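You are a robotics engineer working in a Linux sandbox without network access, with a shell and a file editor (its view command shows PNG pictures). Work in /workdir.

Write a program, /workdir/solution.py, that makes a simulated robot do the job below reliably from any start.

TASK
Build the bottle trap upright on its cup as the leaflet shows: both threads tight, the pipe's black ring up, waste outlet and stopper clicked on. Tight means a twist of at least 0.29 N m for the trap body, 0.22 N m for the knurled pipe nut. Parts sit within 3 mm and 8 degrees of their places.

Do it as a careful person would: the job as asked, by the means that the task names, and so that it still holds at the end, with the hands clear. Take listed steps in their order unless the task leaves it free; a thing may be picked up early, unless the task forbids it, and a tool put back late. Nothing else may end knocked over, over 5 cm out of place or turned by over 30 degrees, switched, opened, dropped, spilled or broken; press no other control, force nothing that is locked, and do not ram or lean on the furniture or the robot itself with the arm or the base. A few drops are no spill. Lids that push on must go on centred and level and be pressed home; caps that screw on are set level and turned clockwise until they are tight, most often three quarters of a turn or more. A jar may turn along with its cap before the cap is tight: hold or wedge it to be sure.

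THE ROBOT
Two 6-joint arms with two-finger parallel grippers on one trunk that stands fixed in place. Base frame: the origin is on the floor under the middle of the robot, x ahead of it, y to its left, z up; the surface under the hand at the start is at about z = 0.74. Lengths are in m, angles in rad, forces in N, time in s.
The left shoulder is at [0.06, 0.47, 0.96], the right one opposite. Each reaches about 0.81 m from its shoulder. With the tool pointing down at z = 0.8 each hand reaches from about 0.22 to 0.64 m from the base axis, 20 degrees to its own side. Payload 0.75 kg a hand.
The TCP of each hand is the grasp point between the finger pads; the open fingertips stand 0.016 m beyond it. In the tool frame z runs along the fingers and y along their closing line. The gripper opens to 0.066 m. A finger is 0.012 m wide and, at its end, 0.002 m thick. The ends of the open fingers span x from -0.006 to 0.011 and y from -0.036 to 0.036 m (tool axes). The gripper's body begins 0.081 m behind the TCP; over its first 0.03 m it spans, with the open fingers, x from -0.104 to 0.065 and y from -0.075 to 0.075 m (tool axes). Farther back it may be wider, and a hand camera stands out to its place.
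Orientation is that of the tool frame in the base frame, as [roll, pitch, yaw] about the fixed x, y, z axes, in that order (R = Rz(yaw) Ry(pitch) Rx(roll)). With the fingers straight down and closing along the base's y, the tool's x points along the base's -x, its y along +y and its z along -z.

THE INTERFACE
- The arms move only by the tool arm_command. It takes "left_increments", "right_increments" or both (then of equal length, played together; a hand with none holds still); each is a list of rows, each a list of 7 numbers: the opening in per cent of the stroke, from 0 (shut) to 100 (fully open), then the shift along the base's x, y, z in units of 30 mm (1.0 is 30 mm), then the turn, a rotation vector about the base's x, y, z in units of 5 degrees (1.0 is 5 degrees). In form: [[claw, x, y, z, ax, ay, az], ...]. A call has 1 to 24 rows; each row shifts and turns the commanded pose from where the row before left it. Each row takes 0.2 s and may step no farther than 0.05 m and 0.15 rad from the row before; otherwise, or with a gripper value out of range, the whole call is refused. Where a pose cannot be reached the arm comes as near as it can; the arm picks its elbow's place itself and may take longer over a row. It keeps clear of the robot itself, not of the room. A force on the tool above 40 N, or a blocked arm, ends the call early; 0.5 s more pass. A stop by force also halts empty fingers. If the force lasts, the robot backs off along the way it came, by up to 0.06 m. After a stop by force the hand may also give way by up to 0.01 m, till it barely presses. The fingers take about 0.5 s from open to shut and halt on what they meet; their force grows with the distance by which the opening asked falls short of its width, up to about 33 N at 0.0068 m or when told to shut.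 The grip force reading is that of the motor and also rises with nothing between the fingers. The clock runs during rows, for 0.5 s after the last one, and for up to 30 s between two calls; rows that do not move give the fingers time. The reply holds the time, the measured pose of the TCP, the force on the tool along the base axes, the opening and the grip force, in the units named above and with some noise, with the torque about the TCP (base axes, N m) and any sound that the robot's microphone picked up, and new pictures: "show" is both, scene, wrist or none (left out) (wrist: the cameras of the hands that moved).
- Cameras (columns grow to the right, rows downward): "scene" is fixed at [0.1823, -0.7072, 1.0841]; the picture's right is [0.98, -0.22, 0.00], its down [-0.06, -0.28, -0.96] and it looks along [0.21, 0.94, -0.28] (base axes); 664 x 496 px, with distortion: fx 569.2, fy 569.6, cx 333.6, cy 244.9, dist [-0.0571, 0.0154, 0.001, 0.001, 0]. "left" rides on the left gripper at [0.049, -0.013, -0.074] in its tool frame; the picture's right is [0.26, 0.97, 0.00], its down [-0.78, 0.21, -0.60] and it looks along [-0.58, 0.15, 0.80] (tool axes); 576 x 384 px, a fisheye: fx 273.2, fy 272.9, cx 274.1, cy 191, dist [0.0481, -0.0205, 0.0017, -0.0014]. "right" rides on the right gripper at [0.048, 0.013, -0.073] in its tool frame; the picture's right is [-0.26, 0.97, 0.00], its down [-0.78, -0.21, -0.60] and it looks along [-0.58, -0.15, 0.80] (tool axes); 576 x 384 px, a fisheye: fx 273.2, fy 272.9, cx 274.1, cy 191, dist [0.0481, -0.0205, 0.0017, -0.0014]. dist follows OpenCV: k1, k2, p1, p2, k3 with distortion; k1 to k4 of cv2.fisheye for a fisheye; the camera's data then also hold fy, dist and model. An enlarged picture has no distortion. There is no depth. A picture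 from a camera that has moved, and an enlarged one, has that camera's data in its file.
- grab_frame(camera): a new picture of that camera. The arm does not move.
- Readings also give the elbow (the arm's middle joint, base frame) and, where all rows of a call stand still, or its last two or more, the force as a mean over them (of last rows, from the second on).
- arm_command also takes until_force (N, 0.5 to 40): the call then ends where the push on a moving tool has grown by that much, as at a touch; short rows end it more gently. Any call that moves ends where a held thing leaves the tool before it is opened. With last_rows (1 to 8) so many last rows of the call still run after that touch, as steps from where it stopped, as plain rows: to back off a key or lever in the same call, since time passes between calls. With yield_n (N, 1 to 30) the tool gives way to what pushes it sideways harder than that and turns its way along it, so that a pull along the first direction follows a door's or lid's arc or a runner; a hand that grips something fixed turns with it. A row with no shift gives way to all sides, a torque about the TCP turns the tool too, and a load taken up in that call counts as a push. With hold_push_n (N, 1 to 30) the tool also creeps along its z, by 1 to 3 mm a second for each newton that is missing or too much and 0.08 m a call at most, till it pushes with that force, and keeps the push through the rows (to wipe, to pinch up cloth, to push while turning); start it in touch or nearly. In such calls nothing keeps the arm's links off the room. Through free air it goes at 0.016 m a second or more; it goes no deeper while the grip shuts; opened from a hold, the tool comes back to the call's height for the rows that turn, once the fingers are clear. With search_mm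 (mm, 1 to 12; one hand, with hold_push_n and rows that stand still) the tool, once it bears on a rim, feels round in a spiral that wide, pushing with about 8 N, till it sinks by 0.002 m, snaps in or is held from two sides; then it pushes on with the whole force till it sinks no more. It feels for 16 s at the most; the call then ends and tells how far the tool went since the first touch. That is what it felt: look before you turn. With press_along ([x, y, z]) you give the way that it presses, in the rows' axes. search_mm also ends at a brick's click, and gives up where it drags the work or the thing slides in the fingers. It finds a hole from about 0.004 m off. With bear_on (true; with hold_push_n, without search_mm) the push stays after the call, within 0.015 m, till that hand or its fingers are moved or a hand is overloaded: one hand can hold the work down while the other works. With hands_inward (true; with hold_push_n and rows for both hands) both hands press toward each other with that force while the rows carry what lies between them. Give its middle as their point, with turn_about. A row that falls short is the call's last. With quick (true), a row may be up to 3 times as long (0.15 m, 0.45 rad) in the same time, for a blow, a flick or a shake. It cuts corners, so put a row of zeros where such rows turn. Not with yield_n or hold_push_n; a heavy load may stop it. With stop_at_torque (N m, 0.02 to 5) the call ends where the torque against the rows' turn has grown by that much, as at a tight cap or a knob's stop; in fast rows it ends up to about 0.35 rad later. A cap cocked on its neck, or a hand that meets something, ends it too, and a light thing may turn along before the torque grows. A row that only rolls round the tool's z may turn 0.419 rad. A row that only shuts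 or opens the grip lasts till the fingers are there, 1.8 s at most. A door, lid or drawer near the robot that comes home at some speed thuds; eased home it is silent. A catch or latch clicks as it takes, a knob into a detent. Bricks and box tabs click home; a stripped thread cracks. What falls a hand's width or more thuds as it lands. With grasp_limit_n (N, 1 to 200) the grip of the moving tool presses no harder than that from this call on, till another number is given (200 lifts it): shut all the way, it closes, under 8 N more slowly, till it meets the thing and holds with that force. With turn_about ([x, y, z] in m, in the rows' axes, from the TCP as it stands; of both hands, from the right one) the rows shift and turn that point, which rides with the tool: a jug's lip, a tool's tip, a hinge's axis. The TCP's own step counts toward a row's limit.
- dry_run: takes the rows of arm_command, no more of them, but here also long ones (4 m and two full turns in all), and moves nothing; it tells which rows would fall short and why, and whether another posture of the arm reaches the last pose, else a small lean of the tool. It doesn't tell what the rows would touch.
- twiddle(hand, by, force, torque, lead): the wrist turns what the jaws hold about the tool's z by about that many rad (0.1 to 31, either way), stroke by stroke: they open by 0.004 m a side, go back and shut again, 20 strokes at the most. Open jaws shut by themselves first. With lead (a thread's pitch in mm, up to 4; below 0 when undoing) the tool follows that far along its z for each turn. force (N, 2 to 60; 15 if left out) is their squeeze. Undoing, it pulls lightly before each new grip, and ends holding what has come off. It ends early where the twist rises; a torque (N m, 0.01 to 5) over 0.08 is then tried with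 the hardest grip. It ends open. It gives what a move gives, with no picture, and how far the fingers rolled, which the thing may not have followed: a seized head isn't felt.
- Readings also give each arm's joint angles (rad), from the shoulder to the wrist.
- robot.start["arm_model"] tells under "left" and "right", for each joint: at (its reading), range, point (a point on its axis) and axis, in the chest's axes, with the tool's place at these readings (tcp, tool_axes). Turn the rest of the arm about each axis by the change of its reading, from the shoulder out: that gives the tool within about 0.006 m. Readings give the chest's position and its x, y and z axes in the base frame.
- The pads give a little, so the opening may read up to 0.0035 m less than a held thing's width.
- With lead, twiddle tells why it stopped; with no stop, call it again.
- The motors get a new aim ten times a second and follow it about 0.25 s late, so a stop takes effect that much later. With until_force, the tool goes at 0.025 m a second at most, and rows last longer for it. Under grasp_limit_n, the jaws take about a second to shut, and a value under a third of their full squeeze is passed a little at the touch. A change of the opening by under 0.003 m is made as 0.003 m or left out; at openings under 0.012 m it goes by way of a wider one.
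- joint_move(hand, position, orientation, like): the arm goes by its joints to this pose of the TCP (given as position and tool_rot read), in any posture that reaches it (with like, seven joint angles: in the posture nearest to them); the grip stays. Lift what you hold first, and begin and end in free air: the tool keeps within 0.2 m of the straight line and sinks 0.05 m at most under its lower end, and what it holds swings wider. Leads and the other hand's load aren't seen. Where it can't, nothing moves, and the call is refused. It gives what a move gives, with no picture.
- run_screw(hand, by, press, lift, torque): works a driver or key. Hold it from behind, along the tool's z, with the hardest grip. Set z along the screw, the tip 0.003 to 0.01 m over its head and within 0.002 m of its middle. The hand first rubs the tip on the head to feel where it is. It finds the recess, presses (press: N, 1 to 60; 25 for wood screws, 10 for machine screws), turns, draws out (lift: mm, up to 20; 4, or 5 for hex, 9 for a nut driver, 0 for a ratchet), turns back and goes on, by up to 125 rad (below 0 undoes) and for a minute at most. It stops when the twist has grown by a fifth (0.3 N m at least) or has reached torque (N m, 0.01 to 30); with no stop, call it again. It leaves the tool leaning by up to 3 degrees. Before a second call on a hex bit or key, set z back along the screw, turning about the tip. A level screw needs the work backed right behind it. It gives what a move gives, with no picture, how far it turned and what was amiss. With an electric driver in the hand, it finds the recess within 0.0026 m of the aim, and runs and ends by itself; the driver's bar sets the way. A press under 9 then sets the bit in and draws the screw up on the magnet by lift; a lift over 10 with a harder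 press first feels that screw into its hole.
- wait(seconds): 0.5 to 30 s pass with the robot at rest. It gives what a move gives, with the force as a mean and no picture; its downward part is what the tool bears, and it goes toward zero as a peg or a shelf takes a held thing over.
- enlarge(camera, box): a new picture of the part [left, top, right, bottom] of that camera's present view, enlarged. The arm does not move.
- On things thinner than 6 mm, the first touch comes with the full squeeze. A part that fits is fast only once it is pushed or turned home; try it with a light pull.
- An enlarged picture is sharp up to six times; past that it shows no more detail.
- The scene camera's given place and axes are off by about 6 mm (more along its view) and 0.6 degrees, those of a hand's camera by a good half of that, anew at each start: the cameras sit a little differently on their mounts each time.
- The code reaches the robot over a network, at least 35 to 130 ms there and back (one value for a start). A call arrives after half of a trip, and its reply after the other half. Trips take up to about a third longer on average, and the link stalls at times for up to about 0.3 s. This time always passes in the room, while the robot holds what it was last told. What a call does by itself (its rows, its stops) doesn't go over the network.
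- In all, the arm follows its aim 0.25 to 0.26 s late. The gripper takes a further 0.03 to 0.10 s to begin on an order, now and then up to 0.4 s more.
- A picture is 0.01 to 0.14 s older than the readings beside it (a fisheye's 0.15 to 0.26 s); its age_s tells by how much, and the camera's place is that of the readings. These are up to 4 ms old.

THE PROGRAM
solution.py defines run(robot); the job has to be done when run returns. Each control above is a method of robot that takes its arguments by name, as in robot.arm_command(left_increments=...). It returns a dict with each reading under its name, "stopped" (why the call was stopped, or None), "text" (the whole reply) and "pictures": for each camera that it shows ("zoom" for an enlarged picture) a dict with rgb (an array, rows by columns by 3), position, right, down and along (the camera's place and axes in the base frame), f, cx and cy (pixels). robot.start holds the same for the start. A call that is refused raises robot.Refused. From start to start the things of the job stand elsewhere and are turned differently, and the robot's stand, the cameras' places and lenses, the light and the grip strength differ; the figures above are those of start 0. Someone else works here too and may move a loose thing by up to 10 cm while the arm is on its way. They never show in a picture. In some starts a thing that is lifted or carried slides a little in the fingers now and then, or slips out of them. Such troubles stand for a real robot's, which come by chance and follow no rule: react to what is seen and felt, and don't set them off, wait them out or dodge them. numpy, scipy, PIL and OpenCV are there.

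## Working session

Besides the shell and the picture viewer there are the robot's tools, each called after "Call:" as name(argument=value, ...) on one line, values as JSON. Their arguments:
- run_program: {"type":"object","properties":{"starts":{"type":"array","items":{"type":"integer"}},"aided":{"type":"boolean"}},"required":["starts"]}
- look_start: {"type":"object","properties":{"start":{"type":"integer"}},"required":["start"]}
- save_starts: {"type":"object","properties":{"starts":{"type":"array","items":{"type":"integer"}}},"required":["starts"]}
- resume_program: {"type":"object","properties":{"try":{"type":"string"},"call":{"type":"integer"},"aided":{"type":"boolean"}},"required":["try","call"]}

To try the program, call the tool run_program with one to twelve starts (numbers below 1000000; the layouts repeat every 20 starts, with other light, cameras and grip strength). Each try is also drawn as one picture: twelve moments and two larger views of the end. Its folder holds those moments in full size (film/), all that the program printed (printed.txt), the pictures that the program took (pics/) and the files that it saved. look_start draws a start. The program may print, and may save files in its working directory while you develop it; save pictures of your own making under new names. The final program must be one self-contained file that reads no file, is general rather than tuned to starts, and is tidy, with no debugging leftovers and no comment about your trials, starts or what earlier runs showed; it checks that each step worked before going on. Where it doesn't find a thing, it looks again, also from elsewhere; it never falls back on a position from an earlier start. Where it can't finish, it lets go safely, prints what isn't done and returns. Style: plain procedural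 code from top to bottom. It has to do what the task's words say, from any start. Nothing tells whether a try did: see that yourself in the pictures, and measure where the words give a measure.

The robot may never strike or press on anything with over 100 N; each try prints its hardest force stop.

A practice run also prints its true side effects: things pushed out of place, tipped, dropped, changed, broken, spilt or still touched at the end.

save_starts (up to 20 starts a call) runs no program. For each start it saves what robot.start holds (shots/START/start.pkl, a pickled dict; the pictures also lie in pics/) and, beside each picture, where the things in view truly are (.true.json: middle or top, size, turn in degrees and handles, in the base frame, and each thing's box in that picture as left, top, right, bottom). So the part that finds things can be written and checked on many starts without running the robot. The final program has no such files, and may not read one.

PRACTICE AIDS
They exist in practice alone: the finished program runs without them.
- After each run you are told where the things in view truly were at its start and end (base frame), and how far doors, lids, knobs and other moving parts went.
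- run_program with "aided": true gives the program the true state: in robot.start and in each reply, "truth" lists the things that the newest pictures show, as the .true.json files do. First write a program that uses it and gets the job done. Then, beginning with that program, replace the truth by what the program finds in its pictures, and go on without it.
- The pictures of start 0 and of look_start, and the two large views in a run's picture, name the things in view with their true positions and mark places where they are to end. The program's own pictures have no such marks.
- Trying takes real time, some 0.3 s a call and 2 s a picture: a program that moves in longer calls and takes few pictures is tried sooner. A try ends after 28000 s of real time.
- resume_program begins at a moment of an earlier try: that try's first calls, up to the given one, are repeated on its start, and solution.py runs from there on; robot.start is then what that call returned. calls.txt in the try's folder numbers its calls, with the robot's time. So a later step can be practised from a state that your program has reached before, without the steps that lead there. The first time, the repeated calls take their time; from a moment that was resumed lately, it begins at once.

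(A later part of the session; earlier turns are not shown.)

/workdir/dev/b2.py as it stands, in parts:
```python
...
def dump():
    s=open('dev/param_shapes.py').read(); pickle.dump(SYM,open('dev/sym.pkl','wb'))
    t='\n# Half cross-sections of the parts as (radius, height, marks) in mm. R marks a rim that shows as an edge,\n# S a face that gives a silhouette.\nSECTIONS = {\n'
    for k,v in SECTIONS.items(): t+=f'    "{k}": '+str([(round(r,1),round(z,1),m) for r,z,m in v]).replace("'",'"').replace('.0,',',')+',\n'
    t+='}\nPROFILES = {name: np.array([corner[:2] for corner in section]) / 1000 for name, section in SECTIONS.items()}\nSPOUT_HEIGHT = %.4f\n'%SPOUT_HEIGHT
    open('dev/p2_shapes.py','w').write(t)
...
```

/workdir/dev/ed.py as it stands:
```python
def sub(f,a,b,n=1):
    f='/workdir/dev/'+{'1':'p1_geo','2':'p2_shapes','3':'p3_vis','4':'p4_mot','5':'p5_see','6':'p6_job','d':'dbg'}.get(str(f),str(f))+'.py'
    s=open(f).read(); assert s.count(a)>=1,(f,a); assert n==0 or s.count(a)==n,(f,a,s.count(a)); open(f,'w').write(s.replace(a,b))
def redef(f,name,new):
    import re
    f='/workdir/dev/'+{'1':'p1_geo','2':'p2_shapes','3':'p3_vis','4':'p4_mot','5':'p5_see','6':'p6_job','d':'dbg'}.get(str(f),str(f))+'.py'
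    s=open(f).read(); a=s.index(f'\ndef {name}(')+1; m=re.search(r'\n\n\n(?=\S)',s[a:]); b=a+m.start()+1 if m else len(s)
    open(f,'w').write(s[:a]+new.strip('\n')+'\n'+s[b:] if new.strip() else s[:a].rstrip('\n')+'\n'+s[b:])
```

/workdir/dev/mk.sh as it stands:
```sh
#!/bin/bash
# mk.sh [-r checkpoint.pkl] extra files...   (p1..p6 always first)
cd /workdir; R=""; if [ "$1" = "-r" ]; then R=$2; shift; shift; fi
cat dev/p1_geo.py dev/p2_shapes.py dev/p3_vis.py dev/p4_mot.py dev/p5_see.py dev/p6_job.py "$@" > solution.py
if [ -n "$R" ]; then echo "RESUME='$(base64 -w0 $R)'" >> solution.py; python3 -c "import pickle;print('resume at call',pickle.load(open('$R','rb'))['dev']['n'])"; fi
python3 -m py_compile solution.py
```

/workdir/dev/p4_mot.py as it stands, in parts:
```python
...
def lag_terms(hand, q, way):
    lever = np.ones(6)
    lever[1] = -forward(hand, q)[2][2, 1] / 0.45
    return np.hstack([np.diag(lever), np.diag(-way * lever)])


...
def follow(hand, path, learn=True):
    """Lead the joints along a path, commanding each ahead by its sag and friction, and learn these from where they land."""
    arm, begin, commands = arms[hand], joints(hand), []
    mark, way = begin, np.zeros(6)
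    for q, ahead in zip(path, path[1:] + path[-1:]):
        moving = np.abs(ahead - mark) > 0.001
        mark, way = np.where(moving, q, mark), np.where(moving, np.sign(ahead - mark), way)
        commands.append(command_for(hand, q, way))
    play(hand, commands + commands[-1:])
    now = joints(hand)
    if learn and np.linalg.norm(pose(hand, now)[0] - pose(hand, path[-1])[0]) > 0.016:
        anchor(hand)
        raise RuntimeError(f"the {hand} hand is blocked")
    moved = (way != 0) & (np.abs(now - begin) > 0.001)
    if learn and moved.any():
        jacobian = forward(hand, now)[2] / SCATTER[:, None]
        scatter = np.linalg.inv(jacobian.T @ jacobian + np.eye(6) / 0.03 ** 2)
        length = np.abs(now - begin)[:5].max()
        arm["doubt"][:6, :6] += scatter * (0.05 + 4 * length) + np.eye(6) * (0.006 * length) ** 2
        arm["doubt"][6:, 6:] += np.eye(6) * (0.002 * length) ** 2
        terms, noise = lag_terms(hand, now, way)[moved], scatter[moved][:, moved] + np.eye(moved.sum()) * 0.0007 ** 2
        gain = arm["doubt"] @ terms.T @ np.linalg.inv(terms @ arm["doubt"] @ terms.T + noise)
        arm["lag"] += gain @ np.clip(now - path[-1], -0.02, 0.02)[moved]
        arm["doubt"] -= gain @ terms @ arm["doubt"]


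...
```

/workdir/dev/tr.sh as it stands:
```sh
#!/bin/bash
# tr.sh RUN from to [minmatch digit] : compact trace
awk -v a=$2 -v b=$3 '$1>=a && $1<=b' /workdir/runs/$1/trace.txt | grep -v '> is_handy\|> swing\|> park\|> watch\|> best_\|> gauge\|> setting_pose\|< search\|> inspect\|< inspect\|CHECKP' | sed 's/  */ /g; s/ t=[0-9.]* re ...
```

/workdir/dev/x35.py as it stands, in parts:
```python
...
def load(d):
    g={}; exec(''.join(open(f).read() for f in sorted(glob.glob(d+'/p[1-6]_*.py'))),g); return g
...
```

```bash
cd /workdir; cat > dev/x36.py <<'EOF'
import pickle,sys,numpy as np
np.set_printoptions(precision=1,suppress=True,linewidth=220,formatter={'float':lambda x:f'{x:5.1f}'})
L=pickle.load(open(f'/workdir/runs/{sys.argv[1]}/log.pkl','rb')); a,b=map(int,sys.argv[2:4])
for m in L['moves']:
    if a<=m['n']<=b and m['hand']==sys.argv[4]:
        print(m['n'],'want',(m['path'][-1]-m['begin'])[:5]*1e3,'got',(m['now']-m['begin'])[:5]*1e3,'now-cmd',(m['now']-m['cmd'])[:5]*1e3,'sag',m['lag'][:5]*1e3,'fr',m['lag'][6:11]*1e3)
EOF
python3 dev/x36.py 044_start78 278 325 left
```

```text
279 want [  5.8  10.4  -7.1  -5.6   7.7] got [  0.4  11.2  -8.6  -3.4   7.8] now-cmd [ -2.0   6.0  11.7   5.2   0.1] sag [  4.9  18.2   8.6   1.3   1.7] fr [  1.4  13.2   4.6   1.8   1.7]
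280 want [  5.4  -0.7   1.5  -2.2  -0.1] got [  0.0   0.3   2.2  -6.0  -2.9] now-cmd [ -2.0  20.5   4.4   1.1  -1.0] sag [  4.8  18.3   8.2   2.3   1.7] fr [  1.4  13.1   4.5   2.7   1.8]
281 want [  5.4  -1.2  -0.4   3.8   2.5] got [ -0.2  -2.5  -0.5   3.1   1.7] now-cmd [ -2.1  32.1   8.3  -1.3  -0.9] sag [  4.9  18.2   8.4   1.2   1.6] fr [  1.4  13.1   4.5   1.9   1.7]
282 want [  5.6   1.3   0.2   0.7   0.7] got [  0.0  -0.7   0.3  -0.2  -3.1] now-cmd [ -2.0   3.3   8.7   0.2  -2.4] sag [  5.0  17.8   8.6   1.0   1.4] fr [  1.4  12.9   4.5   2.0   1.7]
283 want [  5.6   2.0  -0.2   0.9   3.8] got [ -0.1   1.6   0.0   0.2   3.3] now-cmd [ -2.1   4.9   8.9   0.4  -0.9] sag [  5.0  17.8   8.6   1.0   1.4] fr [  1.4  12.9   4.5   2.0   1.7]
286 want [  3.6   7.2 -24.9   5.5  32.1] got [  0.3   7.7 -22.7   0.0  27.4] now-cmd [  0.4   5.7  15.5  -6.4  -5.2] sag [  5.0  17.8   8.8   1.1   1.3] fr [  1.4  12.9   4.5   2.0   1.7]
287 want [  3.3  -0.5  -2.2   5.5   4.8] got [  0.8  -0.0  -3.9   0.1   4.6] now-cmd [  1.2  19.4  12.1  -6.3  -2.0] sag [  5.0  17.8   9.2   1.1   0.1] fr [  1.4  12.8   4.6   2.0   2.0]
288 want [  2.5  -0.5   1.8   5.4   0.1] got [  0.4  -0.0   5.6   5.7  -4.2] now-cmd [  1.5  19.7   7.9  -0.7  -4.2] sag [  5.0  18.1   8.8   1.1   0.1] fr [  1.4  12.7   4.6   2.0   2.0]
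291 want [  4.2   8.8  -6.1  -5.7   5.0] got [  0.2   9.9  -7.1  -3.5   5.2] now-cmd [ -0.5   6.3  13.2   5.3  -2.3] sag [  5.0  17.6   9.7   1.2  -0.7] fr [  1.4  12.7   4.4   2.0   1.9]
292 want [  4.1  -1.1   1.0  -2.2  -0.2] got [  0.0  -0.5   0.0  -3.6  -0.1] now-cmd [ -0.6  33.3   8.5   2.7  -0.5] sag [  4.8  17.9   9.5   1.8  -0.6] fr [  1.3  12.7   4.4   2.3   1.9]
293 want [  4.0  -0.8   1.3   1.4  -0.4] got [ -0.0  -0.8   2.1  -0.0  -1.9] now-cmd [ -0.5  19.2   5.9  -2.2  -2.1] sag [  4.9  17.9   9.4   1.5  -0.6] fr [  1.4  12.7   4.4   2.2   1.9]
294 want [  4.0  -0.1  -0.9   1.5   1.5] got [  0.0   0.0   0.0   0.0   0.0] now-cmd [ -0.5  19.1  10.5  -2.2  -4.2] sag [  4.9  17.8   9.7   1.5  -0.8] fr [  1.4  12.7   4.4   2.2   1.9]
297 want [  3.2  -2.3  -9.0   3.3  12.7] got [ -0.2  -3.4  -5.2   3.7   8.5] now-cmd [  0.2  31.4  17.9  -0.3  -6.8] sag [  4.9  17.8   9.7   1.5  -0.8] fr [  1.4  12.7   4.4   2.2   1.9]
298 want [  3.4   1.3  -4.1  -0.4   4.3] got [ -0.0  -0.3  -0.5   0.0   3.4] now-cmd [  0.1   3.4  18.7   2.0  -4.8] sag [  4.9  17.6  10.7   1.6  -1.9] fr [  1.4  12.9   4.5   2.1   1.9]
299 want [  3.4   1.6  -3.6  -0.4   0.9] got [ -0.0  -0.0  -0.2  -0.0  -0.0] now-cmd [  0.1   3.3  18.7   2.0  -3.1] sag [  4.9  17.5  10.9   1.6  -2.1] fr [  1.4  12.9   4.5   2.1   2.0]
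300 want [  3.4   1.6  -3.3  -0.4   0.9] got [  0.0   0.7  -1.5   0.0   0.4] now-cmd [  0.1   4.0  17.2   2.0  -2.7] sag [  4.9  17.5  10.9   1.6  -2.1] fr [  1.4  12.9   4.5   2.1   2.0]
303 want [  2.3   3.8   5.3   2.2  -8.3] got [  0.4   8.8  -1.5   0.2  -3.1] now-cmd [  1.6   9.7  -0.1  -2.5   4.7] sag [  4.9  17.3  11.3   1.6  -2.4] fr [  1.4  12.9   4.6   2.1   2.0]
304 want [  1.9  -5.6   7.7   2.0  -5.8] got [ -0.1  -2.1   0.0   3.3  -3.0] now-cmd [  1.5  36.9  -2.7   0.7   3.8] sag [  4.8  18.6   9.5   1.6  -1.1] fr [  1.4  12.7   4.5   2.1   2.1]
305 want [  2.0  -3.5   7.6  -1.3  -2.8] got [ -0.1  -0.9   0.2  -1.9  -0.4] now-cmd [  1.2  37.1  -3.4   3.4   3.9] sag [  4.7  19.5   8.5   2.0  -0.5] fr [  1.4  12.9   4.5   2.0   2.0]
306 want [  2.1  -2.5   7.2   0.6  -2.2] got [  0.1  -0.9   1.0   0.0  -0.2] now-cmd [  1.3  36.1  -2.3   1.3   3.5] sag [  4.7  19.5   8.5   1.8  -0.5] fr [  1.4  12.9   4.5   2.0   2.0]
309 want [  5.8  -1.7   7.3  -7.5  -4.7] got [ -0.3  -1.6   0.4  -5.5  -0.2] now-cmd [ -2.7  34.6  -3.0   5.8   6.1] sag [  4.7  19.5   8.5   1.8  -0.5] fr [  1.4  12.9   4.5   2.0   2.0]
310 want [  6.1  -0.1   7.0  -2.0  -4.5] got [  0.5  -0.2   0.2  -5.6  -3.4] now-cmd [ -2.3  20.7  -2.9   0.9   2.8] sag [  4.6  19.5   8.4   2.3  -0.4] fr [  1.4  12.9   4.5   2.1   2.0]
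311 want [  5.5   0.1   6.8   3.6  -1.1] got [ -0.0   0.2  -0.0   0.0   1.9] now-cmd [ -2.1  21.0  -3.2  -4.0   5.0] sag [  4.8  19.6   8.1   1.5  -0.1] fr [  1.4  12.9   4.5   2.0   2.1]
312 want [ -1.5 -12.0 -48.1   2.9  63.8] got [ -2.7 -14.7 -41.6  -0.5  55.9] now-cmd [  5.0  32.3  18.5  -3.8  -9.4] sag [  4.8  19.9   7.5   1.5   0.6] fr [  1.4  12.9   4.6   2.0   2.1]
317 want [  8.8   2.4  22.2   3.5 -16.1] got [  2.4   6.0  10.1   0.8  -9.3] now-cmd [ -3.4  10.1  -7.1  -3.0   7.2] sag [  4.2  19.0   9.7   1.7  -2.1] fr [  1.2  12.9   4.7   1.9   2.5]
320 want [  1.9  -4.1  62.4  17.2 -73.3] got [  2.7  -3.4  58.8  10.7 -69.8] now-cmd [ -0.3  36.0  -2.8  -5.7   5.8] sag [  1.6  20.0   6.1   2.5  -0.2] fr [  2.7  13.1   5.2   1.7   2.6]
323 want [  1.5   7.6   3.8   2.5  -5.7] got [ -0.1   7.7   5.0   2.1  -7.0] now-cmd [ -2.6   7.9   0.6  -3.1   2.4] sag [  1.8  20.3   4.7  -0.5   1.1] fr [  2.8  13.0   5.3   2.1   2.7]
```

```bash
cd /workdir; cat > dev/x37.py <<'EOF'
import pickle,sys,numpy as np,glob
np.set_printoptions(precision=2,suppress=True,linewidth=220)
R=[]
for run in sorted(glob.glob('/workdir/runs/'+sys.argv[1])):
    L=pickle.load(open(run+'/log.pkl','rb'))
    R+=[{k:m[k] for k in ('n','hand','begin','now','lag','cmd','learn','err','held')}|dict(goal=m['path'][-1],rows=len(m['path']),run=run[-11:]) for m in L['moves']]
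pickle.dump(R,open('/tmp/moves.pkl','wb'))
for hand in ('left','right'):
    M=[m for m in R if m['hand']==hand and m['learn']]
    want=np.array([m['goal']-m['begin'] for m in M])*1e3; got=np.array([m['now']-m['begin'] for m in M])*1e3; err=np.array([m['err'] for m in M])*1e3; rows=np.array([m['rows'] for m in M])
    print(hand,len(M),'small moves',(rows<=2).sum(),'rms err small',np.sqrt((err[rows<=2]**2).mean(0)),'other',np.sqrt((err[rows>2]**2).mean(0)))
    for j in range(5):
        s=''
        for lo,hi in ((1,2),(2,3),(3,5),(5,10),(10,30),(30,3000)):
            k=(np.abs(want[:,j])>lo)&(np.abs(want[:,j])<=hi); e=(got-want)[k,j]*np.sign(want[k,j])
            s+=f' [{lo}-{hi}] n{k.sum():4d} e{e.mean():5.1f}±{e.std():3.1f} st{(np.abs(got[k,j])<1).mean():.2f}'
        print(' q',j,s)
    print(' fr',np.mean([m['lag'][6:] for m in M],0)*1e3)
EOF
python3 dev/x37.py '044_*'
```

```text
left 1524 small moves 319 rms err small [1.13 0.81 0.96] other [1.03 1.06 1.86]
 q 0  [1-2] n 249 e -0.1±1.9 st0.48 [2-3] n 191 e -0.7±2.3 st0.47 [3-5] n 217 e -1.3±2.7 st0.43 [5-10] n 142 e -0.8±3.0 st0.11 [10-30] n  25 e -0.2±3.9 st0.00 [30-3000] n 186 e -0.6±3.4 st0.00
 q 1  [1-2] n  74 e  0.1±2.7 st0.59 [2-3] n  61 e -0.4±2.3 st0.51 [3-5] n  62 e -0.7±3.2 st0.29 [5-10] n 106 e -0.7±3.6 st0.12 [10-30] n 374 e  0.1±4.3 st0.00 [30-3000] n 746 e  1.3±4.8 st0.00
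 q 2  [1-2] n  57 e  1.6±4.2 st0.35 [2-3] n  45 e  1.3±4.4 st0.31 [3-5] n  76 e -0.4±3.4 st0.34 [5-10] n 145 e -0.2±5.9 st0.14 [10-30] n 370 e -0.6±5.7 st0.01 [30-3000] n 765 e -0.9±5.6 st0.00
 q 3  [1-2] n 259 e  0.3±4.6 st0.44 [2-3] n 199 e -0.6±4.1 st0.33 [3-5] n 179 e -0.6±4.0 st0.27 [5-10] n 181 e  1.0±9.0 st0.09 [10-30] n 127 e  0.9±9.1 st0.01 [30-3000] n  36 e  3.1±10.5 st0.00
 q 4  [1-2] n  56 e  0.5±3.8 st0.38 [2-3] n  48 e  0.7±3.7 st0.19 [3-5] n  90 e -0.3±4.0 st0.29 [5-10] n 111 e -0.5±4.5 st0.12 [10-30] n  75 e -0.4±5.5 st0.00 [30-3000] n1080 e -1.0±5.2 st0.00
 fr [ 1.78 12.7   6.47  1.04  2.84  1.51]
right 831 small moves 115 rms err small [1.   0.82 0.94] other [1.22 1.16 1.58]
 q 0  [1-2] n 126 e  0.4±2.2 st0.34 [2-3] n 108 e -0.3±2.6 st0.33 [3-5] n 109 e  0.2±3.0 st0.15 [5-10] n  69 e -0.0±2.6 st0.06 [10-30] n  41 e  0.6±4.1 st0.00 [30-3000] n 201 e -0.4±3.4 st0.00
 q 1  [1-2] n  31 e  0.0±2.0 st0.55 [2-3] n  15 e -0.3±1.7 st0.33 [3-5] n  22 e -0.5±2.3 st0.23 [5-10] n  17 e -0.1±2.2 st0.06 [10-30] n  51 e  0.2±2.5 st0.00 [30-3000] n 646 e  0.5±3.6 st0.00
 q 2  [1-2] n  15 e  1.1±2.1 st0.33 [2-3] n  22 e  1.1±2.6 st0.23 [3-5] n  42 e  0.9±2.6 st0.10 [5-10] n  44 e -0.5±3.7 st0.05 [10-30] n  53 e -1.2±4.2 st0.00 [30-3000] n 605 e -1.0±4.7 st0.00
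 q 3  [1-2] n 107 e -0.6±16.3 st0.18 [2-3] n  53 e -2.5±16.4 st0.15 [3-5] n 134 e -3.4±17.1 st0.11 [5-10] n 178 e  0.7±22.4 st0.06 [10-30] n 158 e  0.6±18.8 st0.01 [30-3000] n  69 e  0.8±18.1 st0.00
 q 4  [1-2] n  24 e -0.4±3.1 st0.46 [2-3] n  15 e  1.2±4.5 st0.33 [3-5] n  47 e -0.0±3.9 st0.30 [5-10] n  32 e  0.5±3.6 st0.06 [10-30] n  63 e -0.5±4.5 st0.02 [30-3000] n 622 e -0.7±5.3 st0.00
 fr [ 1.97 11.17  6.97  1.31  3.05  1.22]
```

```bash
cd /workdir; W=150 dev/tr.sh 044_start79 62 140 0.6 | grep -v "^ *[0-9]* *\(left\|right\) ->" | grep -v "fit cup\|is_handy\|best_angle\|watch" | cut -c1-150 | head -90
```

```text
 62 fit seal base [335.4 284.5 753.2] moved [-0.4 -0.3 -0.2] axis [0.2 0.3] m 0.80 
 63 < approach True
 64 grip 0.0 left tcp=[351.8 305.9 769.8] lag=[-0 12 9 -3 -3 6] F=[0.0, 0.1, 1.3] M=[0.02, 0.01, 0.0] gap=0.003 grip=33.1
 65 fit seal base [336.6 286.2 753.4] moved [0.9 1.8 0.2] axis [-1.3 -0.2] m 0.79 
 67 fit seal base [336.9 284.9 779.1] moved [0.7 -0.1 1 ] axis [-3.4 -1 ] m 0.75 
 67 > find_trap(right, 0.0600)
 69 > set_on(seal)
 70 STOP stopped in row 14 (left hand): the held thing left the tool; the commanded pose is now the measured one
 70 TEXT ['stopped in row 14 (left hand): the held thing left the tool; the commanded pose is now the measured one']
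 70 EXC RuntimeError('the left arm was stopped: stopped in row 14 (left hand): the held thing left the tool; the commanded pose is now the measured on
 70 EXC RuntimeError('the left arm was stopped: stopped in row 14 (left hand): the held thing left the tool; the commanded pose is now the measured on
 70 > recover()
 71 grip 0.016 left tcp=[347 99 834.4] lag=[0 16 8 0 -6 0] F=[1.3, -1.5, -2.0] M=[0.05, 0.07, 0.04] gap=0.016 grip=0.1
 71 > withdraw(left)
 73 grip 0.066 right tcp=[243.9 -81.9 848.9] lag=[2 17 6 -35 0 40] F=[0.7, 1.0, -2.1] M=[0.13, -0.02, -0.01] gap=0.0661 grip=0.0
 73 > withdraw(right)
 74 > add(seal)
 74 > find_trap(right, 0.0600)
 76 > seated(seal)
 79 fit seal base [339.7 97.4 768.8] moved [15.2 22.5 -15.6] axis [0.2 -0.1] m 0.94 
 79 < gauge (None, None)
 81 < gauge (None, None)
 81 > find_askew(left, seal)
 82 > find_again(left, {seal})
 85 > search(left, {}, seal, {}, [324.5 74.8])
 86 fit seal base [304.7 125.8 739.6] moved [2.2 -1 -3.4] axis [0.5 0.1] m 0.86 
 86 fit seal base [306.1 122.5 731.3] moved [6 -7.9 -17.3] axis [5.8 1.9] m 0.65 
 86 fit seal base [307.4 122.8 727.3] moved [7.1 -8.5 -21.2] axis [4.8 -4.8] m 0.63 
 86 fit seal base [304.7 125.8 739.6] moved [1.7 -3.2 -8.9] axis [0.4 0.1] m 0.86 
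 86 fit seal base [303.7 126.8 740.5] moved [4.9 -3.7 -8.1] axis [-3 3.1] m 0.69 
 86 fit seal base [305.4 123.7 733.3] moved [-0.7 1.1 2.1] axis [5.7 0.3] m 0.68 
 86 fit seal base [304.7 125.8 739.6] moved [0.9 -1 -0.9] axis [0.4 0.1] m 0.86 
 86 fit seal base [304.7 125.8 739.6] moved [-0 0 0.1] axis [0.5 0.1] m 0.86 
 86 fit seal base [304.7 125.8 739.6] moved [-0 0 0] axis [0.5 0.1] m 0.86 
 86 < seated False
 86 < add False
 86 > add(seal)
 86 > shift_trap(seal)
 86 > choose_site(seal)
 86 < choose_site [320.5 46.8 740 ]
 87 > take(cup)
 87 > approach(cup, {}, 0.0000, 0.0000)
 95 < approach True
 96 grip 0.0 left tcp=[323.1 70.1 805.2] lag=[0 17 7 1 -3 1] F=[1.3, -2.4, 0.5] M=[0.13, 0.04, 0.01] gap=0.0433 grip=33.7
 99 > put_down(left, [320.5 46.8 740 ])
 104 grip 0.066 left tcp=[321.7 44.7 804.5] lag=[0 27 2 2 5 -0] F=[-1.8, 2.0, -0.4] M=[-0.11, -0.1, -0.05] gap=0.0654 grip=0.0
 105 > find_trap(left, 0.0600)
 108 < shift_trap True
 108 > take(seal)
 108 > approach(seal, {}, 0.0000, -0.3491)
 110 fit seal base [305 126.5 740.5] moved [0.5 0.6 0.7] axis [2.6 -1 ] m 0.82 
 112 fit seal base [304.4 126.3 740.1] moved [-0.7 -0.1 -0.3] axis [3.2 -1 ] m 0.74 
 113 < approach True
 114 grip 0.0 left tcp=[321.1 145.7 756.5] lag=[1 16 9 -3 -3 5] F=[0.8, -1.2, 0.5] M=[0.04, 0.03, 0.04] gap=0.0034 grip=33.4
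 115 fit seal base [305.8 126.2 739.6] moved [1.2 -0 -0.5] axis [3.5 -1.9] m 0.71 
 117 fit seal base [303.7 127.4 763.6] moved [-0.1 -0 -0.4] axis [4.8 -1 ] m 0.74 
 117 > find_trap(right, 0.0600)
 120 > set_on(seal)
 121 STOP stopped in row 11 (left hand): the held thing left the tool; the commanded pose is now the measured one
 121 TEXT ['stopped in row 11 (left hand): the held thing left the tool; the commanded pose is now the measured one']
 121 EXC RuntimeError('the left arm was stopped: stopped in row 11 (left hand): the held thing left the tool; the commanded pose is now the measured o
 121 EXC RuntimeError('the left arm was stopped: stopped in row 11 (left hand): the held thing left the tool; the commanded pose is now the measured o
 121 > recover()
 122 grip 0.016 left tcp=[346.4 58.9 839 ] lag=[1 19 8 2 2 2] F=[-0.2, -0.8, -2.4] M=[0.02, 0.03, 0.04] gap=0.016 grip=0.1
 122 > withdraw(left)
 124 grip 0.066 right tcp=[240.9 -113.3 847.9] lag=[-3 16 3 15 2 -15] F=[-0.8, -1.8, -0.3] M=[0.01, -0.03, -0.02] gap=0.0661 grip=0.0
 124 > withdraw(right)
 125 > add(seal)
 125 > find_trap(right, 0.0600)
 127 > seated(seal)
 130 fit seal base [324.6 53.3 777.4] moved [3 6.5 -7.1] axis [-0.5 0.4] m 0.88 
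 130 < gauge (None, None)
 132 < gauge (None, None)
 132 > find_askew(left, seal)
 133 > find_again(left, {seal})
 136 > search(left, {}, seal, {}, [292.1 73.9])
 137 fit seal base [260.2 75 739.2] moved [2 -2.9 -3.8] axis [0.5 0.3] m 0.88 
 137 fit seal base [260.8 71.5 732.2] moved [5.2 -10.3 -16.3] axis [5.3 -0.1] m 0.65 
 137 fit seal base [262.3 70.5 727.8] moved [6.4 -11.8 -20.7] axis [3.3 -4.4] m 0.60 
 137 fit seal base [259.2 76.8 740.7] moved [3.3 -6.5 -7.8] axis [-1.8 3.7] m 0.70 
 137 fit seal base [259.2 76.8 740.7] moved [0.6 -2.8 -7.8] axis [-1.9 3.6] m 0.70 
 137 fit seal base [260.2 75 739.2] moved [-0.6 3.5 7 ] axis [0.5 0.3] m 0.88 
 137 fit seal base [260.2 75 739.1] moved [1 -1.8 -1.6] axis [0.5 0.3] m 0.88 
 137 fit seal base [260.2 75 739.1] moved [1 -1.8 -1.5] axis [0.5 0.3] m 0.88 
 137 fit seal base [260.2 75 739.2] moved [-0 -0 -0] axis [0.5 0.3] m 0.88 
 137 < seated False
 137 < add False
 137 > add(seal)
 137 > shift_trap(seal)
 137 > choose_site(seal)
```

```bash
cd /workdir; cat > /tmp/ed16.py <<'EOF'
exec(open('/workdir/dev/ed.py').read())
sub(4,'''    moved = (way != 0) & (np.abs(now - begin) > 0.001)
    if learn and moved.any():''','''    driven = (way != 0) & ((np.abs(now - begin) > 0.001) | (np.abs(path[-1] - begin) > 0.002))
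    if learn and driven.any():''')
sub(4,'''lag_terms(hand, now, way)[moved], scatter[moved][:, moved] + np.eye(moved.sum())''','''lag_terms(hand, now, way)[driven], scatter[driven][:, driven] + np.eye(driven.sum())''')
sub(4,'0.02)[moved]','0.02)[driven]')
EOF
python3 /tmp/ed16.py; dev/mk.sh dev/dbg.py; du -sh runs; df -h /workdir | tail -1
```

```text
7.6G	runs
/dev/vda        252G   10G   72G  13% /
```

Call:
run_program(starts=[85,86,87,88,89,90,91,92,93,94,95,96], aided=false)

```text
start 85: the program ran to its end; ended at 925 s after 506 calls; force stops 0; side effects: none; picture: runs/046_start85/film.png
truly, at the start (base frame, m): trap cup middle [0.413, 0.019, 0.77], turned -123.0 degrees; cup seal middle [0.282, 0.209, 0.755], turned -88.0 degrees; inlet pipe middle [0.456, -0.145, 0.795], turned -87.0 degrees; pipe washer middle [0.329, 0.291, 0.756], turned -88.0 degrees; hair sieve middle [0.371, -0.148, 0.762], turned -87.0 degrees; trap body middle [0.44, 0.265, 0.783], turned -88.0 degrees; knurled pipe nut middle [0.287, -0.152, 0.755], turned -87.0 degrees; waste outlet middle [0.415, -0.232, 0.765], turned -87.0 degrees; mushroom stopper middle [0.32, -0.236, 0.755], turned -87.0 degrees; brown waste tray middle [0.368, -0.189, 0.745], turned -87.0 degrees; brown trap tray middle [0.365, 0.252, 0.746], turned -88.0 degrees; bottle trap leaflet middle [0.648, -0.014, 0.873], turned -92.0 degrees
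truly, at the end (base frame, m): trap cup middle [0.314, 0.081, 0.77], turned 71.0 degrees; cup seal middle [0.314, 0.081, 0.788], turned 102.0 degrees; inlet pipe middle [0.313, 0.081, 0.859], turned -66.0 degrees; pipe washer middle [0.314, 0.082, 0.869], turned -117.0 degrees; trap body middle [0.316, 0.095, 0.828], turned 81.0 degrees; knurled pipe nut middle [0.314, 0.081, 0.866], turned -81.0 degrees; waste outlet middle [0.313, 0.081, 0.915], turned -56.0 degrees; mushroom stopper middle [0.313, 0.081, 0.948], turned -67.0 degrees; brown waste tray middle [0.368, -0.189, 0.745], turned -87.0 degrees; brown trap tray middle [0.365, 0.252, 0.746], turned -88.0 degrees
The bottle trap is built.
real 1791

start 86: the program ran to its end; ended at 999 s after 528 calls; force stops 0; side effects: none; picture: runs/046_start86/film.png
truly, at the start (base frame, m): trap cup middle [0.371, 0.116, 0.77], turned -103.0 degrees; cup seal middle [0.292, 0.266, 0.755], turned -91.0 degrees; inlet pipe middle [0.448, -0.119, 0.795], turned -85.0 degrees; pipe washer middle [0.344, 0.345, 0.756], turned -91.0 degrees; hair sieve middle [0.363, -0.126, 0.762], turned -85.0 degrees; trap body middle [0.453, 0.314, 0.783], turned -91.0 degrees; knurled pipe nut middle [0.279, -0.134, 0.755], turned -85.0 degrees; waste outlet middle [0.41, -0.208, 0.765], turned -85.0 degrees; mushroom stopper middle [0.316, -0.216, 0.755], turned -85.0 degrees; brown waste tray middle [0.362, -0.167, 0.745], turned -85.0 degrees; brown trap tray middle [0.378, 0.305, 0.746], turned -91.0 degrees; bottle trap leaflet middle [0.676, 0.147, 0.873], turned -84.0 degrees
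truly, at the end (base frame, m): trap cup middle [0.321, 0.077, 0.77], turned 102.0 degrees; cup seal middle [0.321, 0.077, 0.788], turned 106.0 degrees; inlet pipe middle [0.321, 0.078, 0.859], turned -66.0 degrees; pipe washer middle [0.321, 0.078, 0.869], turned -123.0 degrees; hair sieve middle [0.32, 0.078, 0.929], turned -69.0 degrees; trap body middle [0.322, 0.091, 0.828], turned 84.0 degrees; knurled pipe nut middle [0.321, 0.077, 0.866], turned -80.0 degrees; waste outlet middle [0.321, 0.078, 0.915], turned -58.0 degrees; mushroom stopper middle [0.32, 0.078, 0.948], turned -66.0 degrees; brown trap tray middle [0.378, 0.305, 0.746], turned -91.0 degrees; brown waste tray middle [0.362, -0.167, 0.745], turned -85.0 degrees; bottle trap leaflet middle [0.676, 0.147, 0.873], turned -84.0 degrees
The bottle trap is built.
real 1929

start 87: the program ran to its end; ended at 976 s after 538 calls; force stops 0; side effects: none; picture: runs/046_start87/film.png
truly, at the start (base frame, m): trap cup middle [0.458, 0.254, 0.77], turned -92.0 degrees; cup seal middle [0.346, 0.41, 0.755], turned -91.0 degrees; inlet pipe middle [0.5, 0.055, 0.795], turned -80.0 degrees; pipe washer middle [0.398, 0.488, 0.756], turned -91.0 degrees; hair sieve middle [0.416, 0.04, 0.762], turned -80.0 degrees; trap body middle [0.507, 0.456, 0.783], turned -91.0 degrees; knurled pipe nut middle [0.333, 0.024, 0.755], turned -80.0 degrees; waste outlet middle [0.471, -0.037, 0.765], turned -80.0 degrees; mushroom stopper middle [0.377, -0.054, 0.755], turned -80.0 degrees; brown trap tray middle [0.432, 0.447, 0.746], turned -91.0 degrees; bottle trap leaflet middle [0.688, 0.265, 0.873], turned -90.0 degrees; brown waste tray middle [0.418, -0.001, 0.745], turned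 -80.0 degrees
truly, at the end (base frame, m): trap cup middle [0.32, 0.12, 0.77], turned 112.0 degrees; cup seal middle [0.32, 0.121, 0.788], turned 98.0 degrees; inlet pipe middle [0.32, 0.12, 0.859], turned -67.0 degrees; pipe washer middle [0.319, 0.12, 0.869], turned -159.0 degrees; hair sieve middle [0.321, 0.119, 0.929], turned -66.0 degrees; trap body middle [0.321, 0.135, 0.828], turned 84.0 degrees; knurled pipe nut middle [0.32, 0.12, 0.866], turned -96.0 degrees; waste outlet middle [0.32, 0.12, 0.915], turned -60.0 degrees; mushroom stopper middle [0.321, 0.119, 0.948], turned -66.0 degrees; brown trap tray middle [0.432, 0.447, 0.746], turned -91.0 degrees; brown waste tray middle [0.418, -0.001, 0.745], turned -80.0 degrees; bottle trap leaflet middle [0.688, 0.265, 0.873], turned -90.0 degrees
The bottle trap is built.
real 1925

start 88: the program ran to its end; ended at 1073 s after 531 calls; force stops 0; side effects: none; picture: runs/046_start88/film.png
truly, at the start (base frame, m): trap cup middle [0.449, 0.159, 0.77], turned -89.0 degrees; cup seal middle [0.311, 0.366, 0.755], turned -95.0 degrees; inlet pipe middle [0.508, 0.012, 0.795], turned -77.0 degrees; pipe washer middle [0.367, 0.441, 0.756], turned -95.0 degrees; hair sieve middle [0.425, -0.007, 0.762], turned -77.0 degrees; trap body middle [0.474, 0.403, 0.783], turned -95.0 degrees; knurled pipe nut middle [0.342, -0.025, 0.755], turned -77.0 degrees; waste outlet middle [0.483, -0.081, 0.765], turned -77.0 degrees; mushroom stopper middle [0.39, -0.102, 0.755], turned -77.0 degrees; brown trap tray middle [0.399, 0.399, 0.746], turned -95.0 degrees; bottle trap leaflet middle [0.731, 0.2, 0.873], turned -85.0 degrees; brown waste tray middle [0.429, -0.047, 0.745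], turned -77.0 degrees
truly, at the end (base frame, m): trap cup middle [0.327, 0.085, 0.77], turned 125.0 degrees; cup seal middle [0.327, 0.085, 0.788], turned 113.0 degrees; inlet pipe middle [0.327, 0.085, 0.859], turned -62.0 degrees; pipe washer middle [0.327, 0.085, 0.869], turned -155.0 degrees; hair sieve middle [0.327, 0.084, 0.929], turned -64.0 degrees; trap body middle [0.329, 0.1, 0.828], turned 83.0 degrees; knurled pipe nut middle [0.327, 0.085, 0.866], turned -74.0 degrees; waste outlet middle [0.327, 0.085, 0.915], turned -56.0 degrees; mushroom stopper middle [0.327, 0.084, 0.948], turned -61.0 degrees; brown trap tray middle [0.399, 0.399, 0.746], turned -95.0 degrees; brown waste tray middle [0.429, -0.047, 0.745], turned -77.0 degrees
The bottle trap is built.
real 2083

start 89: the program ran to its end; ended at 1002 s after 524 calls; force stops 0; side effects: none; picture: runs/046_start89/film.png
truly, at the start (base frame, m): trap cup middle [0.455, 0.123, 0.77], turned -110.0 degrees; cup seal middle [0.316, 0.313, 0.755], turned -90.0 degrees; inlet pipe middle [0.509, -0.081, 0.795], turned -100.0 degrees; pipe washer middle [0.367, 0.393, 0.756], turned -90.0 degrees; hair sieve middle [0.425, -0.067, 0.762], turned -100.0 degrees; trap body middle [0.477, 0.363, 0.783], turned -90.0 degrees; knurled pipe nut middle [0.341, -0.052, 0.755], turned -100.0 degrees; waste outlet middle [0.45, -0.157, 0.765], turned -100.0 degrees; mushroom stopper middle [0.356, -0.141, 0.755], turned -100.0 degrees; brown waste tray middle [0.413, -0.105, 0.745], turned -100.0 degrees; brown trap tray middle [0.402, 0.353, 0.746], turned -90.0 degrees; bottle trap leaflet middle [0.694, 0.152, 0.873], turned -93.0 degrees
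truly, at the end (base frame, m): trap cup middle [0.323, 0.085, 0.77], turned 93.0 degrees; cup seal middle [0.322, 0.085, 0.788], turned 115.0 degrees; inlet pipe middle [0.323, 0.085, 0.859], turned -75.0 degrees; pipe washer middle [0.322, 0.085, 0.869], turned -138.0 degrees; hair sieve middle [0.323, 0.085, 0.929], turned -81.0 degrees; trap body middle [0.325, 0.099, 0.828], turned 82.0 degrees; knurled pipe nut middle [0.323, 0.085, 0.866], turned -94.0 degrees; waste outlet middle [0.323, 0.085, 0.915], turned -73.0 degrees; mushroom stopper middle [0.323, 0.085, 0.948], turned -81.0 degrees; brown trap tray middle [0.402, 0.353, 0.746], turned -90.0 degrees; brown waste tray middle [0.413, -0.105, 0.745], turned -100.0 degrees
The bottle trap is built.
real 1892

start 90: the program ran to its end; ended at 965 s after 521 calls; force stops 0; side effects: none; picture: runs/046_start90/film.png
truly, at the start (base frame, m): trap cup middle [0.416, 0.237, 0.77], turned -103.0 degrees; cup seal middle [0.335, 0.432, 0.755], turned -96.0 degrees; inlet pipe middle [0.518, 0.03, 0.795], turned -92.0 degrees; pipe washer middle [0.393, 0.506, 0.756], turned -96.0 degrees; hair sieve middle [0.433, 0.034, 0.762], turned -92.0 degrees; trap body middle [0.499, 0.464, 0.783], turned -96.0 degrees; knurled pipe nut middle [0.348, 0.037, 0.755], turned -92.0 degrees; waste outlet middle [0.47, -0.053, 0.765], turned -92.0 degrees; mushroom stopper middle [0.375, -0.049, 0.755], turned -92.0 degrees; brown waste tray middle [0.427, -0.006, 0.745], turned -92.0 degrees; brown trap tray middle [0.424, 0.462, 0.746], turned -96.0 degrees; bottle trap leaflet middle [0.746, 0.24, 0.873], turned -100.0 degrees
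truly, at the end (base frame, m): trap cup middle [0.325, 0.136, 0.77], turned 115.0 degrees; cup seal middle [0.324, 0.137, 0.788], turned 94.0 degrees; inlet pipe middle [0.325, 0.136, 0.859], turned -69.0 degrees; pipe washer middle [0.325, 0.136, 0.869], turned -156.0 degrees; hair sieve middle [0.325, 0.136, 0.929], turned -79.0 degrees; trap body middle [0.326, 0.151, 0.828], turned 86.0 degrees; knurled pipe nut middle [0.325, 0.136, 0.866], turned -88.0 degrees; waste outlet middle [0.325, 0.136, 0.915], turned -71.0 degrees; mushroom stopper middle [0.325, 0.136, 0.948], turned -80.0 degrees; brown trap tray middle [0.424, 0.462, 0.746], turned -96.0 degrees; brown waste tray middle [0.427, -0.006, 0.745], turned -92.0 degrees
The bottle trap is built.
real 1877

start 91: the program ran to its end; ended at 997 s after 527 calls; force stops 0; side effects: none; picture: runs/046_start91/film.png
truly, at the start (base frame, m): trap cup middle [0.405, 0.213, 0.77], turned -73.0 degrees; cup seal middle [0.304, 0.437, 0.755], turned -97.0 degrees; inlet pipe middle [0.463, 0.02, 0.795], turned -111.0 degrees; pipe washer middle [0.362, 0.511, 0.756], turned -97.0 degrees; hair sieve middle [0.383, 0.049, 0.762], turned -111.0 degrees; trap body middle [0.468, 0.469, 0.783], turned -97.0 degrees; knurled pipe nut middle [0.304, 0.079, 0.755], turned -111.0 degrees; waste outlet middle [0.391, -0.044, 0.765], turned -111.0 degrees; mushroom stopper middle [0.302, -0.011, 0.755], turned -111.0 degrees; brown waste tray middle [0.364, 0.014, 0.745], turned -111.0 degrees; bottle trap leaflet middle [0.685, 0.179, 0.873], turned -82.0 degrees; brown trap tray middle [0.393, 0.467, 0.746], turned -97.0 degrees
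truly, at the end (base frame, m): trap cup middle [0.329, 0.158, 0.77], turned 150.0 degrees; cup seal middle [0.329, 0.159, 0.788], turned 93.0 degrees; inlet pipe middle [0.329, 0.159, 0.859], turned -97.0 degrees; pipe washer middle [0.329, 0.159, 0.869], turned -153.0 degrees; hair sieve middle [0.329, 0.159, 0.929], turned -102.0 degrees; trap body middle [0.33, 0.173, 0.828], turned 86.0 degrees; knurled pipe nut middle [0.329, 0.158, 0.866], turned -110.0 degrees; waste outlet middle [0.329, 0.159, 0.915], turned -103.0 degrees; mushroom stopper middle [0.329, 0.159, 0.948], turned -106.0 degrees; brown trap tray middle [0.393, 0.467, 0.746], turned -97.0 degrees; brown waste tray middle [0.364, 0.014, 0.745], turned -111.0 degrees; bottle trap leaflet middle [0.685, 0.179, 0.873], turned -82.0 degrees
The bottle trap is built.
real 1911

start 92: the program ran to its end; ended at 965 s after 505 calls; force stops 0; side effects: none; picture: runs/046_start92/film.png
truly, at the start (base frame, m): trap cup middle [0.43, 0.139, 0.77], turned -83.0 degrees; cup seal middle [0.315, 0.337, 0.755], turned -99.0 degrees; inlet pipe middle [0.5, -0.074, 0.795], turned -99.0 degrees; pipe washer middle [0.377, 0.408, 0.756], turned -99.0 degrees; hair sieve middle [0.416, -0.062, 0.762], turned -99.0 degrees; trap body middle [0.481, 0.362, 0.783], turned -99.0 degrees; knurled pipe nut middle [0.332, -0.049, 0.755], turned -99.0 degrees; waste outlet middle [0.443, -0.152, 0.765], turned -99.0 degrees; mushroom stopper middle [0.349, -0.137, 0.755], turned -99.0 degrees; brown waste tray middle [0.405, -0.1, 0.745], turned -99.0 degrees; brown trap tray middle [0.405, 0.364, 0.746], turned -99.0 degrees; bottle trap leaflet middle [0.684, 0.175, 0.873], turned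 -89.0 degrees
truly, at the end (base frame, m): trap cup middle [0.328, 0.088, 0.77], turned 127.0 degrees; cup seal middle [0.328, 0.088, 0.788], turned 97.0 degrees; inlet pipe middle [0.328, 0.088, 0.859], turned -86.0 degrees; pipe washer middle [0.327, 0.088, 0.869], turned -146.0 degrees; hair sieve middle [0.327, 0.088, 0.929], turned -82.0 degrees; trap body middle [0.329, 0.103, 0.828], turned 83.0 degrees; knurled pipe nut middle [0.328, 0.088, 0.866], turned -101.0 degrees; waste outlet middle [0.328, 0.088, 0.915], turned -73.0 degrees; mushroom stopper middle [0.327, 0.088, 0.948], turned -83.0 degrees; brown trap tray middle [0.405, 0.364, 0.746], turned -99.0 degrees; brown waste tray middle [0.405, -0.1, 0.745], turned -99.0 degrees; bottle trap leaflet middle [0.684, 0.175, 0.873], turned -89.0 degrees
The bottle trap is built.
real 1857

start 93: the program ran to its end; ended at 998 s after 511 calls; force stops 0; side effects: none; picture: runs/046_start93/film.png
truly, at the start (base frame, m): trap cup middle [0.506, 0.132, 0.77], turned -73.0 degrees; cup seal middle [0.411, 0.3, 0.755], turned -85.0 degrees; inlet pipe middle [0.538, -0.046, 0.795], turned -80.0 degrees; pipe washer middle [0.455, 0.384, 0.756], turned -85.0 degrees; hair sieve middle [0.454, -0.06, 0.762], turned -80.0 degrees; trap body middle [0.567, 0.363, 0.783], turned -85.0 degrees; knurled pipe nut middle [0.37, -0.075, 0.755], turned -80.0 degrees; waste outlet middle [0.508, -0.137, 0.765], turned -80.0 degrees; mushroom stopper middle [0.415, -0.154, 0.755], turned -80.0 degrees; brown waste tray middle [0.456, -0.101, 0.745], turned -80.0 degrees; brown trap tray middle [0.493, 0.347, 0.746], turned -85.0 degrees
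truly, at the end (base frame, m): trap cup middle [0.331, 0.092, 0.77], turned 113.0 degrees; cup seal middle [0.331, 0.093, 0.788], turned 100.0 degrees; inlet pipe middle [0.331, 0.092, 0.859], turned -67.0 degrees; pipe washer middle [0.331, 0.093, 0.869], turned -128.0 degrees; hair sieve middle [0.332, 0.091, 0.929], turned -56.0 degrees; trap body middle [0.333, 0.107, 0.828], turned 80.0 degrees; knurled pipe nut middle [0.331, 0.092, 0.866], turned -78.0 degrees; waste outlet middle [0.331, 0.092, 0.915], turned -54.0 degrees; mushroom stopper middle [0.332, 0.091, 0.948], turned -58.0 degrees; brown trap tray middle [0.493, 0.347, 0.746], turned -85.0 degrees; brown waste tray middle [0.456, -0.101, 0.745], turned -80.0 degrees
The bottle trap is built.
real 1955

start 94: the program ran to its end; ended at 971 s after 527 calls; force stops 0; side effects: none; picture: runs/046_start94/film.png
truly, at the start (base frame, m): trap cup middle [0.417, 0.163, 0.77], turned -66.0 degrees; cup seal middle [0.294, 0.388, 0.755], turned -100.0 degrees; inlet pipe middle [0.448, -0.011, 0.795], turned -90.0 degrees; pipe washer middle [0.357, 0.458, 0.756], turned -100.0 degrees; hair sieve middle [0.363, -0.011, 0.762], turned -90.0 degrees; trap body middle [0.46, 0.41, 0.783], turned -100.0 degrees; knurled pipe nut middle [0.278, -0.012, 0.755], turned -90.0 degrees; waste outlet middle [0.403, -0.096, 0.765], turned -90.0 degrees; mushroom stopper middle [0.308, -0.097, 0.755], turned -90.0 degrees; brown waste tray middle [0.358, -0.051, 0.745], turned -90.0 degrees; brown trap tray middle [0.384, 0.413, 0.746], turned -100.0 degrees; bottle trap leaflet middle [0.674, 0.2, 0.873], turned -88.0 degrees
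truly, at the end (base frame, m): trap cup middle [0.316, 0.106, 0.77], turned 154.0 degrees; cup seal middle [0.316, 0.106, 0.788], turned 97.0 degrees; inlet pipe middle [0.315, 0.106, 0.859], turned -66.0 degrees; pipe washer middle [0.316, 0.106, 0.869], turned -129.0 degrees; hair sieve middle [0.315, 0.106, 0.929], turned -80.0 degrees; trap body middle [0.317, 0.12, 0.828], turned 84.0 degrees; knurled pipe nut middle [0.316, 0.106, 0.866], turned -82.0 degrees; waste outlet middle [0.315, 0.106, 0.915], turned -75.0 degrees; mushroom stopper middle [0.315, 0.106, 0.948], turned -80.0 degrees; brown trap tray middle [0.384, 0.413, 0.746], turned -100.0 degrees; brown waste tray middle [0.358, -0.051, 0.745], turned -90.0 degrees; bottle trap leaflet middle [0.674, 0.2, 0.873], turned -88.0 degrees
The bottle trap is built.
real 1905

start 95: the program ran to its end; ended at 947 s after 522 calls; force stops 0; side effects: none; picture: runs/046_start95/film.png
truly, at the start (base frame, m): trap cup middle [0.377, 0.116, 0.77], turned -60.0 degrees; cup seal middle [0.298, 0.311, 0.755], turned -92.0 degrees; inlet pipe middle [0.466, -0.065, 0.795], turned -97.0 degrees; pipe washer middle [0.351, 0.389, 0.756], turned -92.0 degrees; hair sieve middle [0.382, -0.054, 0.762], turned -97.0 degrees; trap body middle [0.46, 0.355, 0.783], turned -92.0 degrees; knurled pipe nut middle [0.297, -0.043, 0.755], turned -97.0 degrees; waste outlet middle [0.411, -0.143, 0.765], turned -97.0 degrees; mushroom stopper middle [0.316, -0.132, 0.755], turned -97.0 degrees; brown waste tray middle [0.372, -0.093, 0.745], turned -97.0 degrees; brown trap tray middle [0.385, 0.348, 0.746], turned -92.0 degrees; bottle trap leaflet middle [0.696, 0.169, 0.873], turned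 -91.0 degrees
truly, at the end (base frame, m): trap cup middle [0.326, 0.079, 0.77], turned 149.0 degrees; cup seal middle [0.327, 0.079, 0.788], turned 99.0 degrees; inlet pipe middle [0.326, 0.079, 0.859], turned -68.0 degrees; pipe washer middle [0.327, 0.079, 0.869], turned -129.0 degrees; hair sieve middle [0.327, 0.079, 0.929], turned -83.0 degrees; trap body middle [0.328, 0.093, 0.828], turned 83.0 degrees; knurled pipe nut middle [0.326, 0.079, 0.866], turned -88.0 degrees; waste outlet middle [0.326, 0.079, 0.915], turned -76.0 degrees; mushroom stopper middle [0.327, 0.079, 0.948], turned -87.0 degrees; brown trap tray middle [0.385, 0.348, 0.746], turned -92.0 degrees; brown waste tray middle [0.372, -0.093, 0.745], turned -97.0 degrees
The bottle trap is built.
real 1869

start 96: the program ran to its end; ended at 938 s after 510 calls; force stops 0; side effects: none; picture: runs/046_start96/film.png
truly, at the start (base frame, m): trap cup middle [0.416, 0.066, 0.77], turned -73.0 degrees; cup seal middle [0.275, 0.262, 0.755], turned -89.0 degrees; inlet pipe middle [0.45, -0.092, 0.795], turned -81.0 degrees; pipe washer middle [0.324, 0.343, 0.756], turned -89.0 degrees; hair sieve middle [0.366, -0.105, 0.762], turned -81.0 degrees; trap body middle [0.434, 0.314, 0.783], turned -89.0 degrees; knurled pipe nut middle [0.282, -0.118, 0.755], turned -81.0 degrees; waste outlet middle [0.418, -0.183, 0.765], turned -81.0 degrees; mushroom stopper middle [0.325, -0.198, 0.755], turned -81.0 degrees; brown waste tray middle [0.367, -0.145, 0.745], turned -81.0 degrees; brown trap tray middle [0.359, 0.303, 0.746], turned -89.0 degrees; bottle trap leaflet middle [0.676, 0.086, 0.873], turned -103.0 degrees
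truly, at the end (base frame, m): trap cup middle [0.312, 0.084, 0.77], turned 121.0 degrees; cup seal middle [0.312, 0.084, 0.788], turned 112.0 degrees; inlet pipe middle [0.312, 0.084, 0.859], turned -63.0 degrees; pipe washer middle [0.312, 0.084, 0.869], turned -134.0 degrees; hair sieve middle [0.312, 0.084, 0.929], turned -63.0 degrees; trap body middle [0.314, 0.098, 0.828], turned 80.0 degrees; knurled pipe nut middle [0.312, 0.084, 0.866], turned -77.0 degrees; waste outlet middle [0.312, 0.084, 0.915], turned -56.0 degrees; mushroom stopper middle [0.312, 0.084, 0.948], turned -64.0 degrees; brown trap tray middle [0.359, 0.303, 0.746], turned -89.0 degrees; brown waste tray middle [0.367, -0.145, 0.745], turned -81.0 degrees
The bottle trap is built.
real 1746
```

```bash
cd /workdir; mkdir -p dev/v046; cp dev/p?_*.py dev/v046/; python3 dev/summ.py '046_*' | cut -c1-400; python3 dev/x37.py '046_*' | grep "small\|q 0\|fr"; grep "sieve" runs/046_start85/trace.txt | tail -5 | cut -c1-140
```

```text
046_start85 T0.45 T0.35
046_start86 T0.45 279:find(right,  T0.37
046_start87 T0.43 T0.34
046_start88 85:find(left,  88:reapproach 90:find(left,  93:reapproach 95:find(left,  98:reapproach 101:find(left,  104:reapproach 115:STOP 7 (left hand): the held thing left the tool; the c 115:('the left arm was stopped: stopped in row 7 (left hand): the held thi 119:find(left,  T0.45 T0.39
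046_start89 T0.58 T0.34
046_start90 T0.46 T0.34 406:find(right,  409:reapproach
046_start91 T0.53 T0.37 408:find(right,  411:reapproach
046_start92 T0.48 T0.34
046_start93 T0.43 269:find(right,  272:reapproach T0.34
046_start94 94:UNSEATED T0.42 T0.34
046_start95 T0.46 T0.35
046_start96 88:find(left,  91:reapproach T0.42 T0.37
left 1331 small moves 207 rms err small [0.79 0.71 0.94] other [0.92 0.99 1.65]
 q 0  [1-2] n 228 e -0.2±2.0 st0.51 [2-3] n 153 e -0.1±2.3 st0.28 [3-5] n 139 e -0.4±2.5 st0.19 [5-10] n 107 e  0.8±3.3 st0.03 [10-30] n  13 e -0.7±3.5 st0.00 [30-3000] n 181 e -0.4±3.0 st0.00
 fr [ 2.   12.67  6.26  1.37  3.12  1.97]
right 782 small moves 79 rms err small [0.94 0.7  1.09] other [1.09 0.99 1.5 ]
 q 0  [1-2] n 119 e  0.3±1.9 st0.33 [2-3] n  83 e -0.1±2.2 st0.29 [3-5] n  83 e  0.1±2.3 st0.06 [5-10] n  79 e  0.1±2.6 st0.03 [10-30] n  31 e  0.8±2.9 st0.00 [30-3000] n 193 e -0.0±2.7 st0.00
 fr [ 2.22 11.38  7.23  1.43  3.25  1.42]
 487       fit cup+sieve base [315.   77.3 740.3] moved [ 0.6 -1.1 -0.2] axis [-0.3  0.4] m 0.79 sp 81/None 
 488       fit cup+sieve base [312.9  81.  739.2] moved [-0.7  0.4 -0.1] axis [ 0.1 -0.1] m 0.88 
 492       > gauge({stopper}, {cup+seal+body+pipe+washer+nut+outlet+sieve}, {}, 0.0120, 0.1000) t=900.8 real=1741
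 493         fit cup+sieve base [312.2  78.3 739. ] moved [-1.6 -1.9 -0.1] axis [0.1 0.1] m 0.87 sp -118/None 
 494         fit cup+sieve base [312.7  81.2 739.2] moved [-1.1  1.   0. ] axis [ 0.2 -0.2] m 0.89 
```

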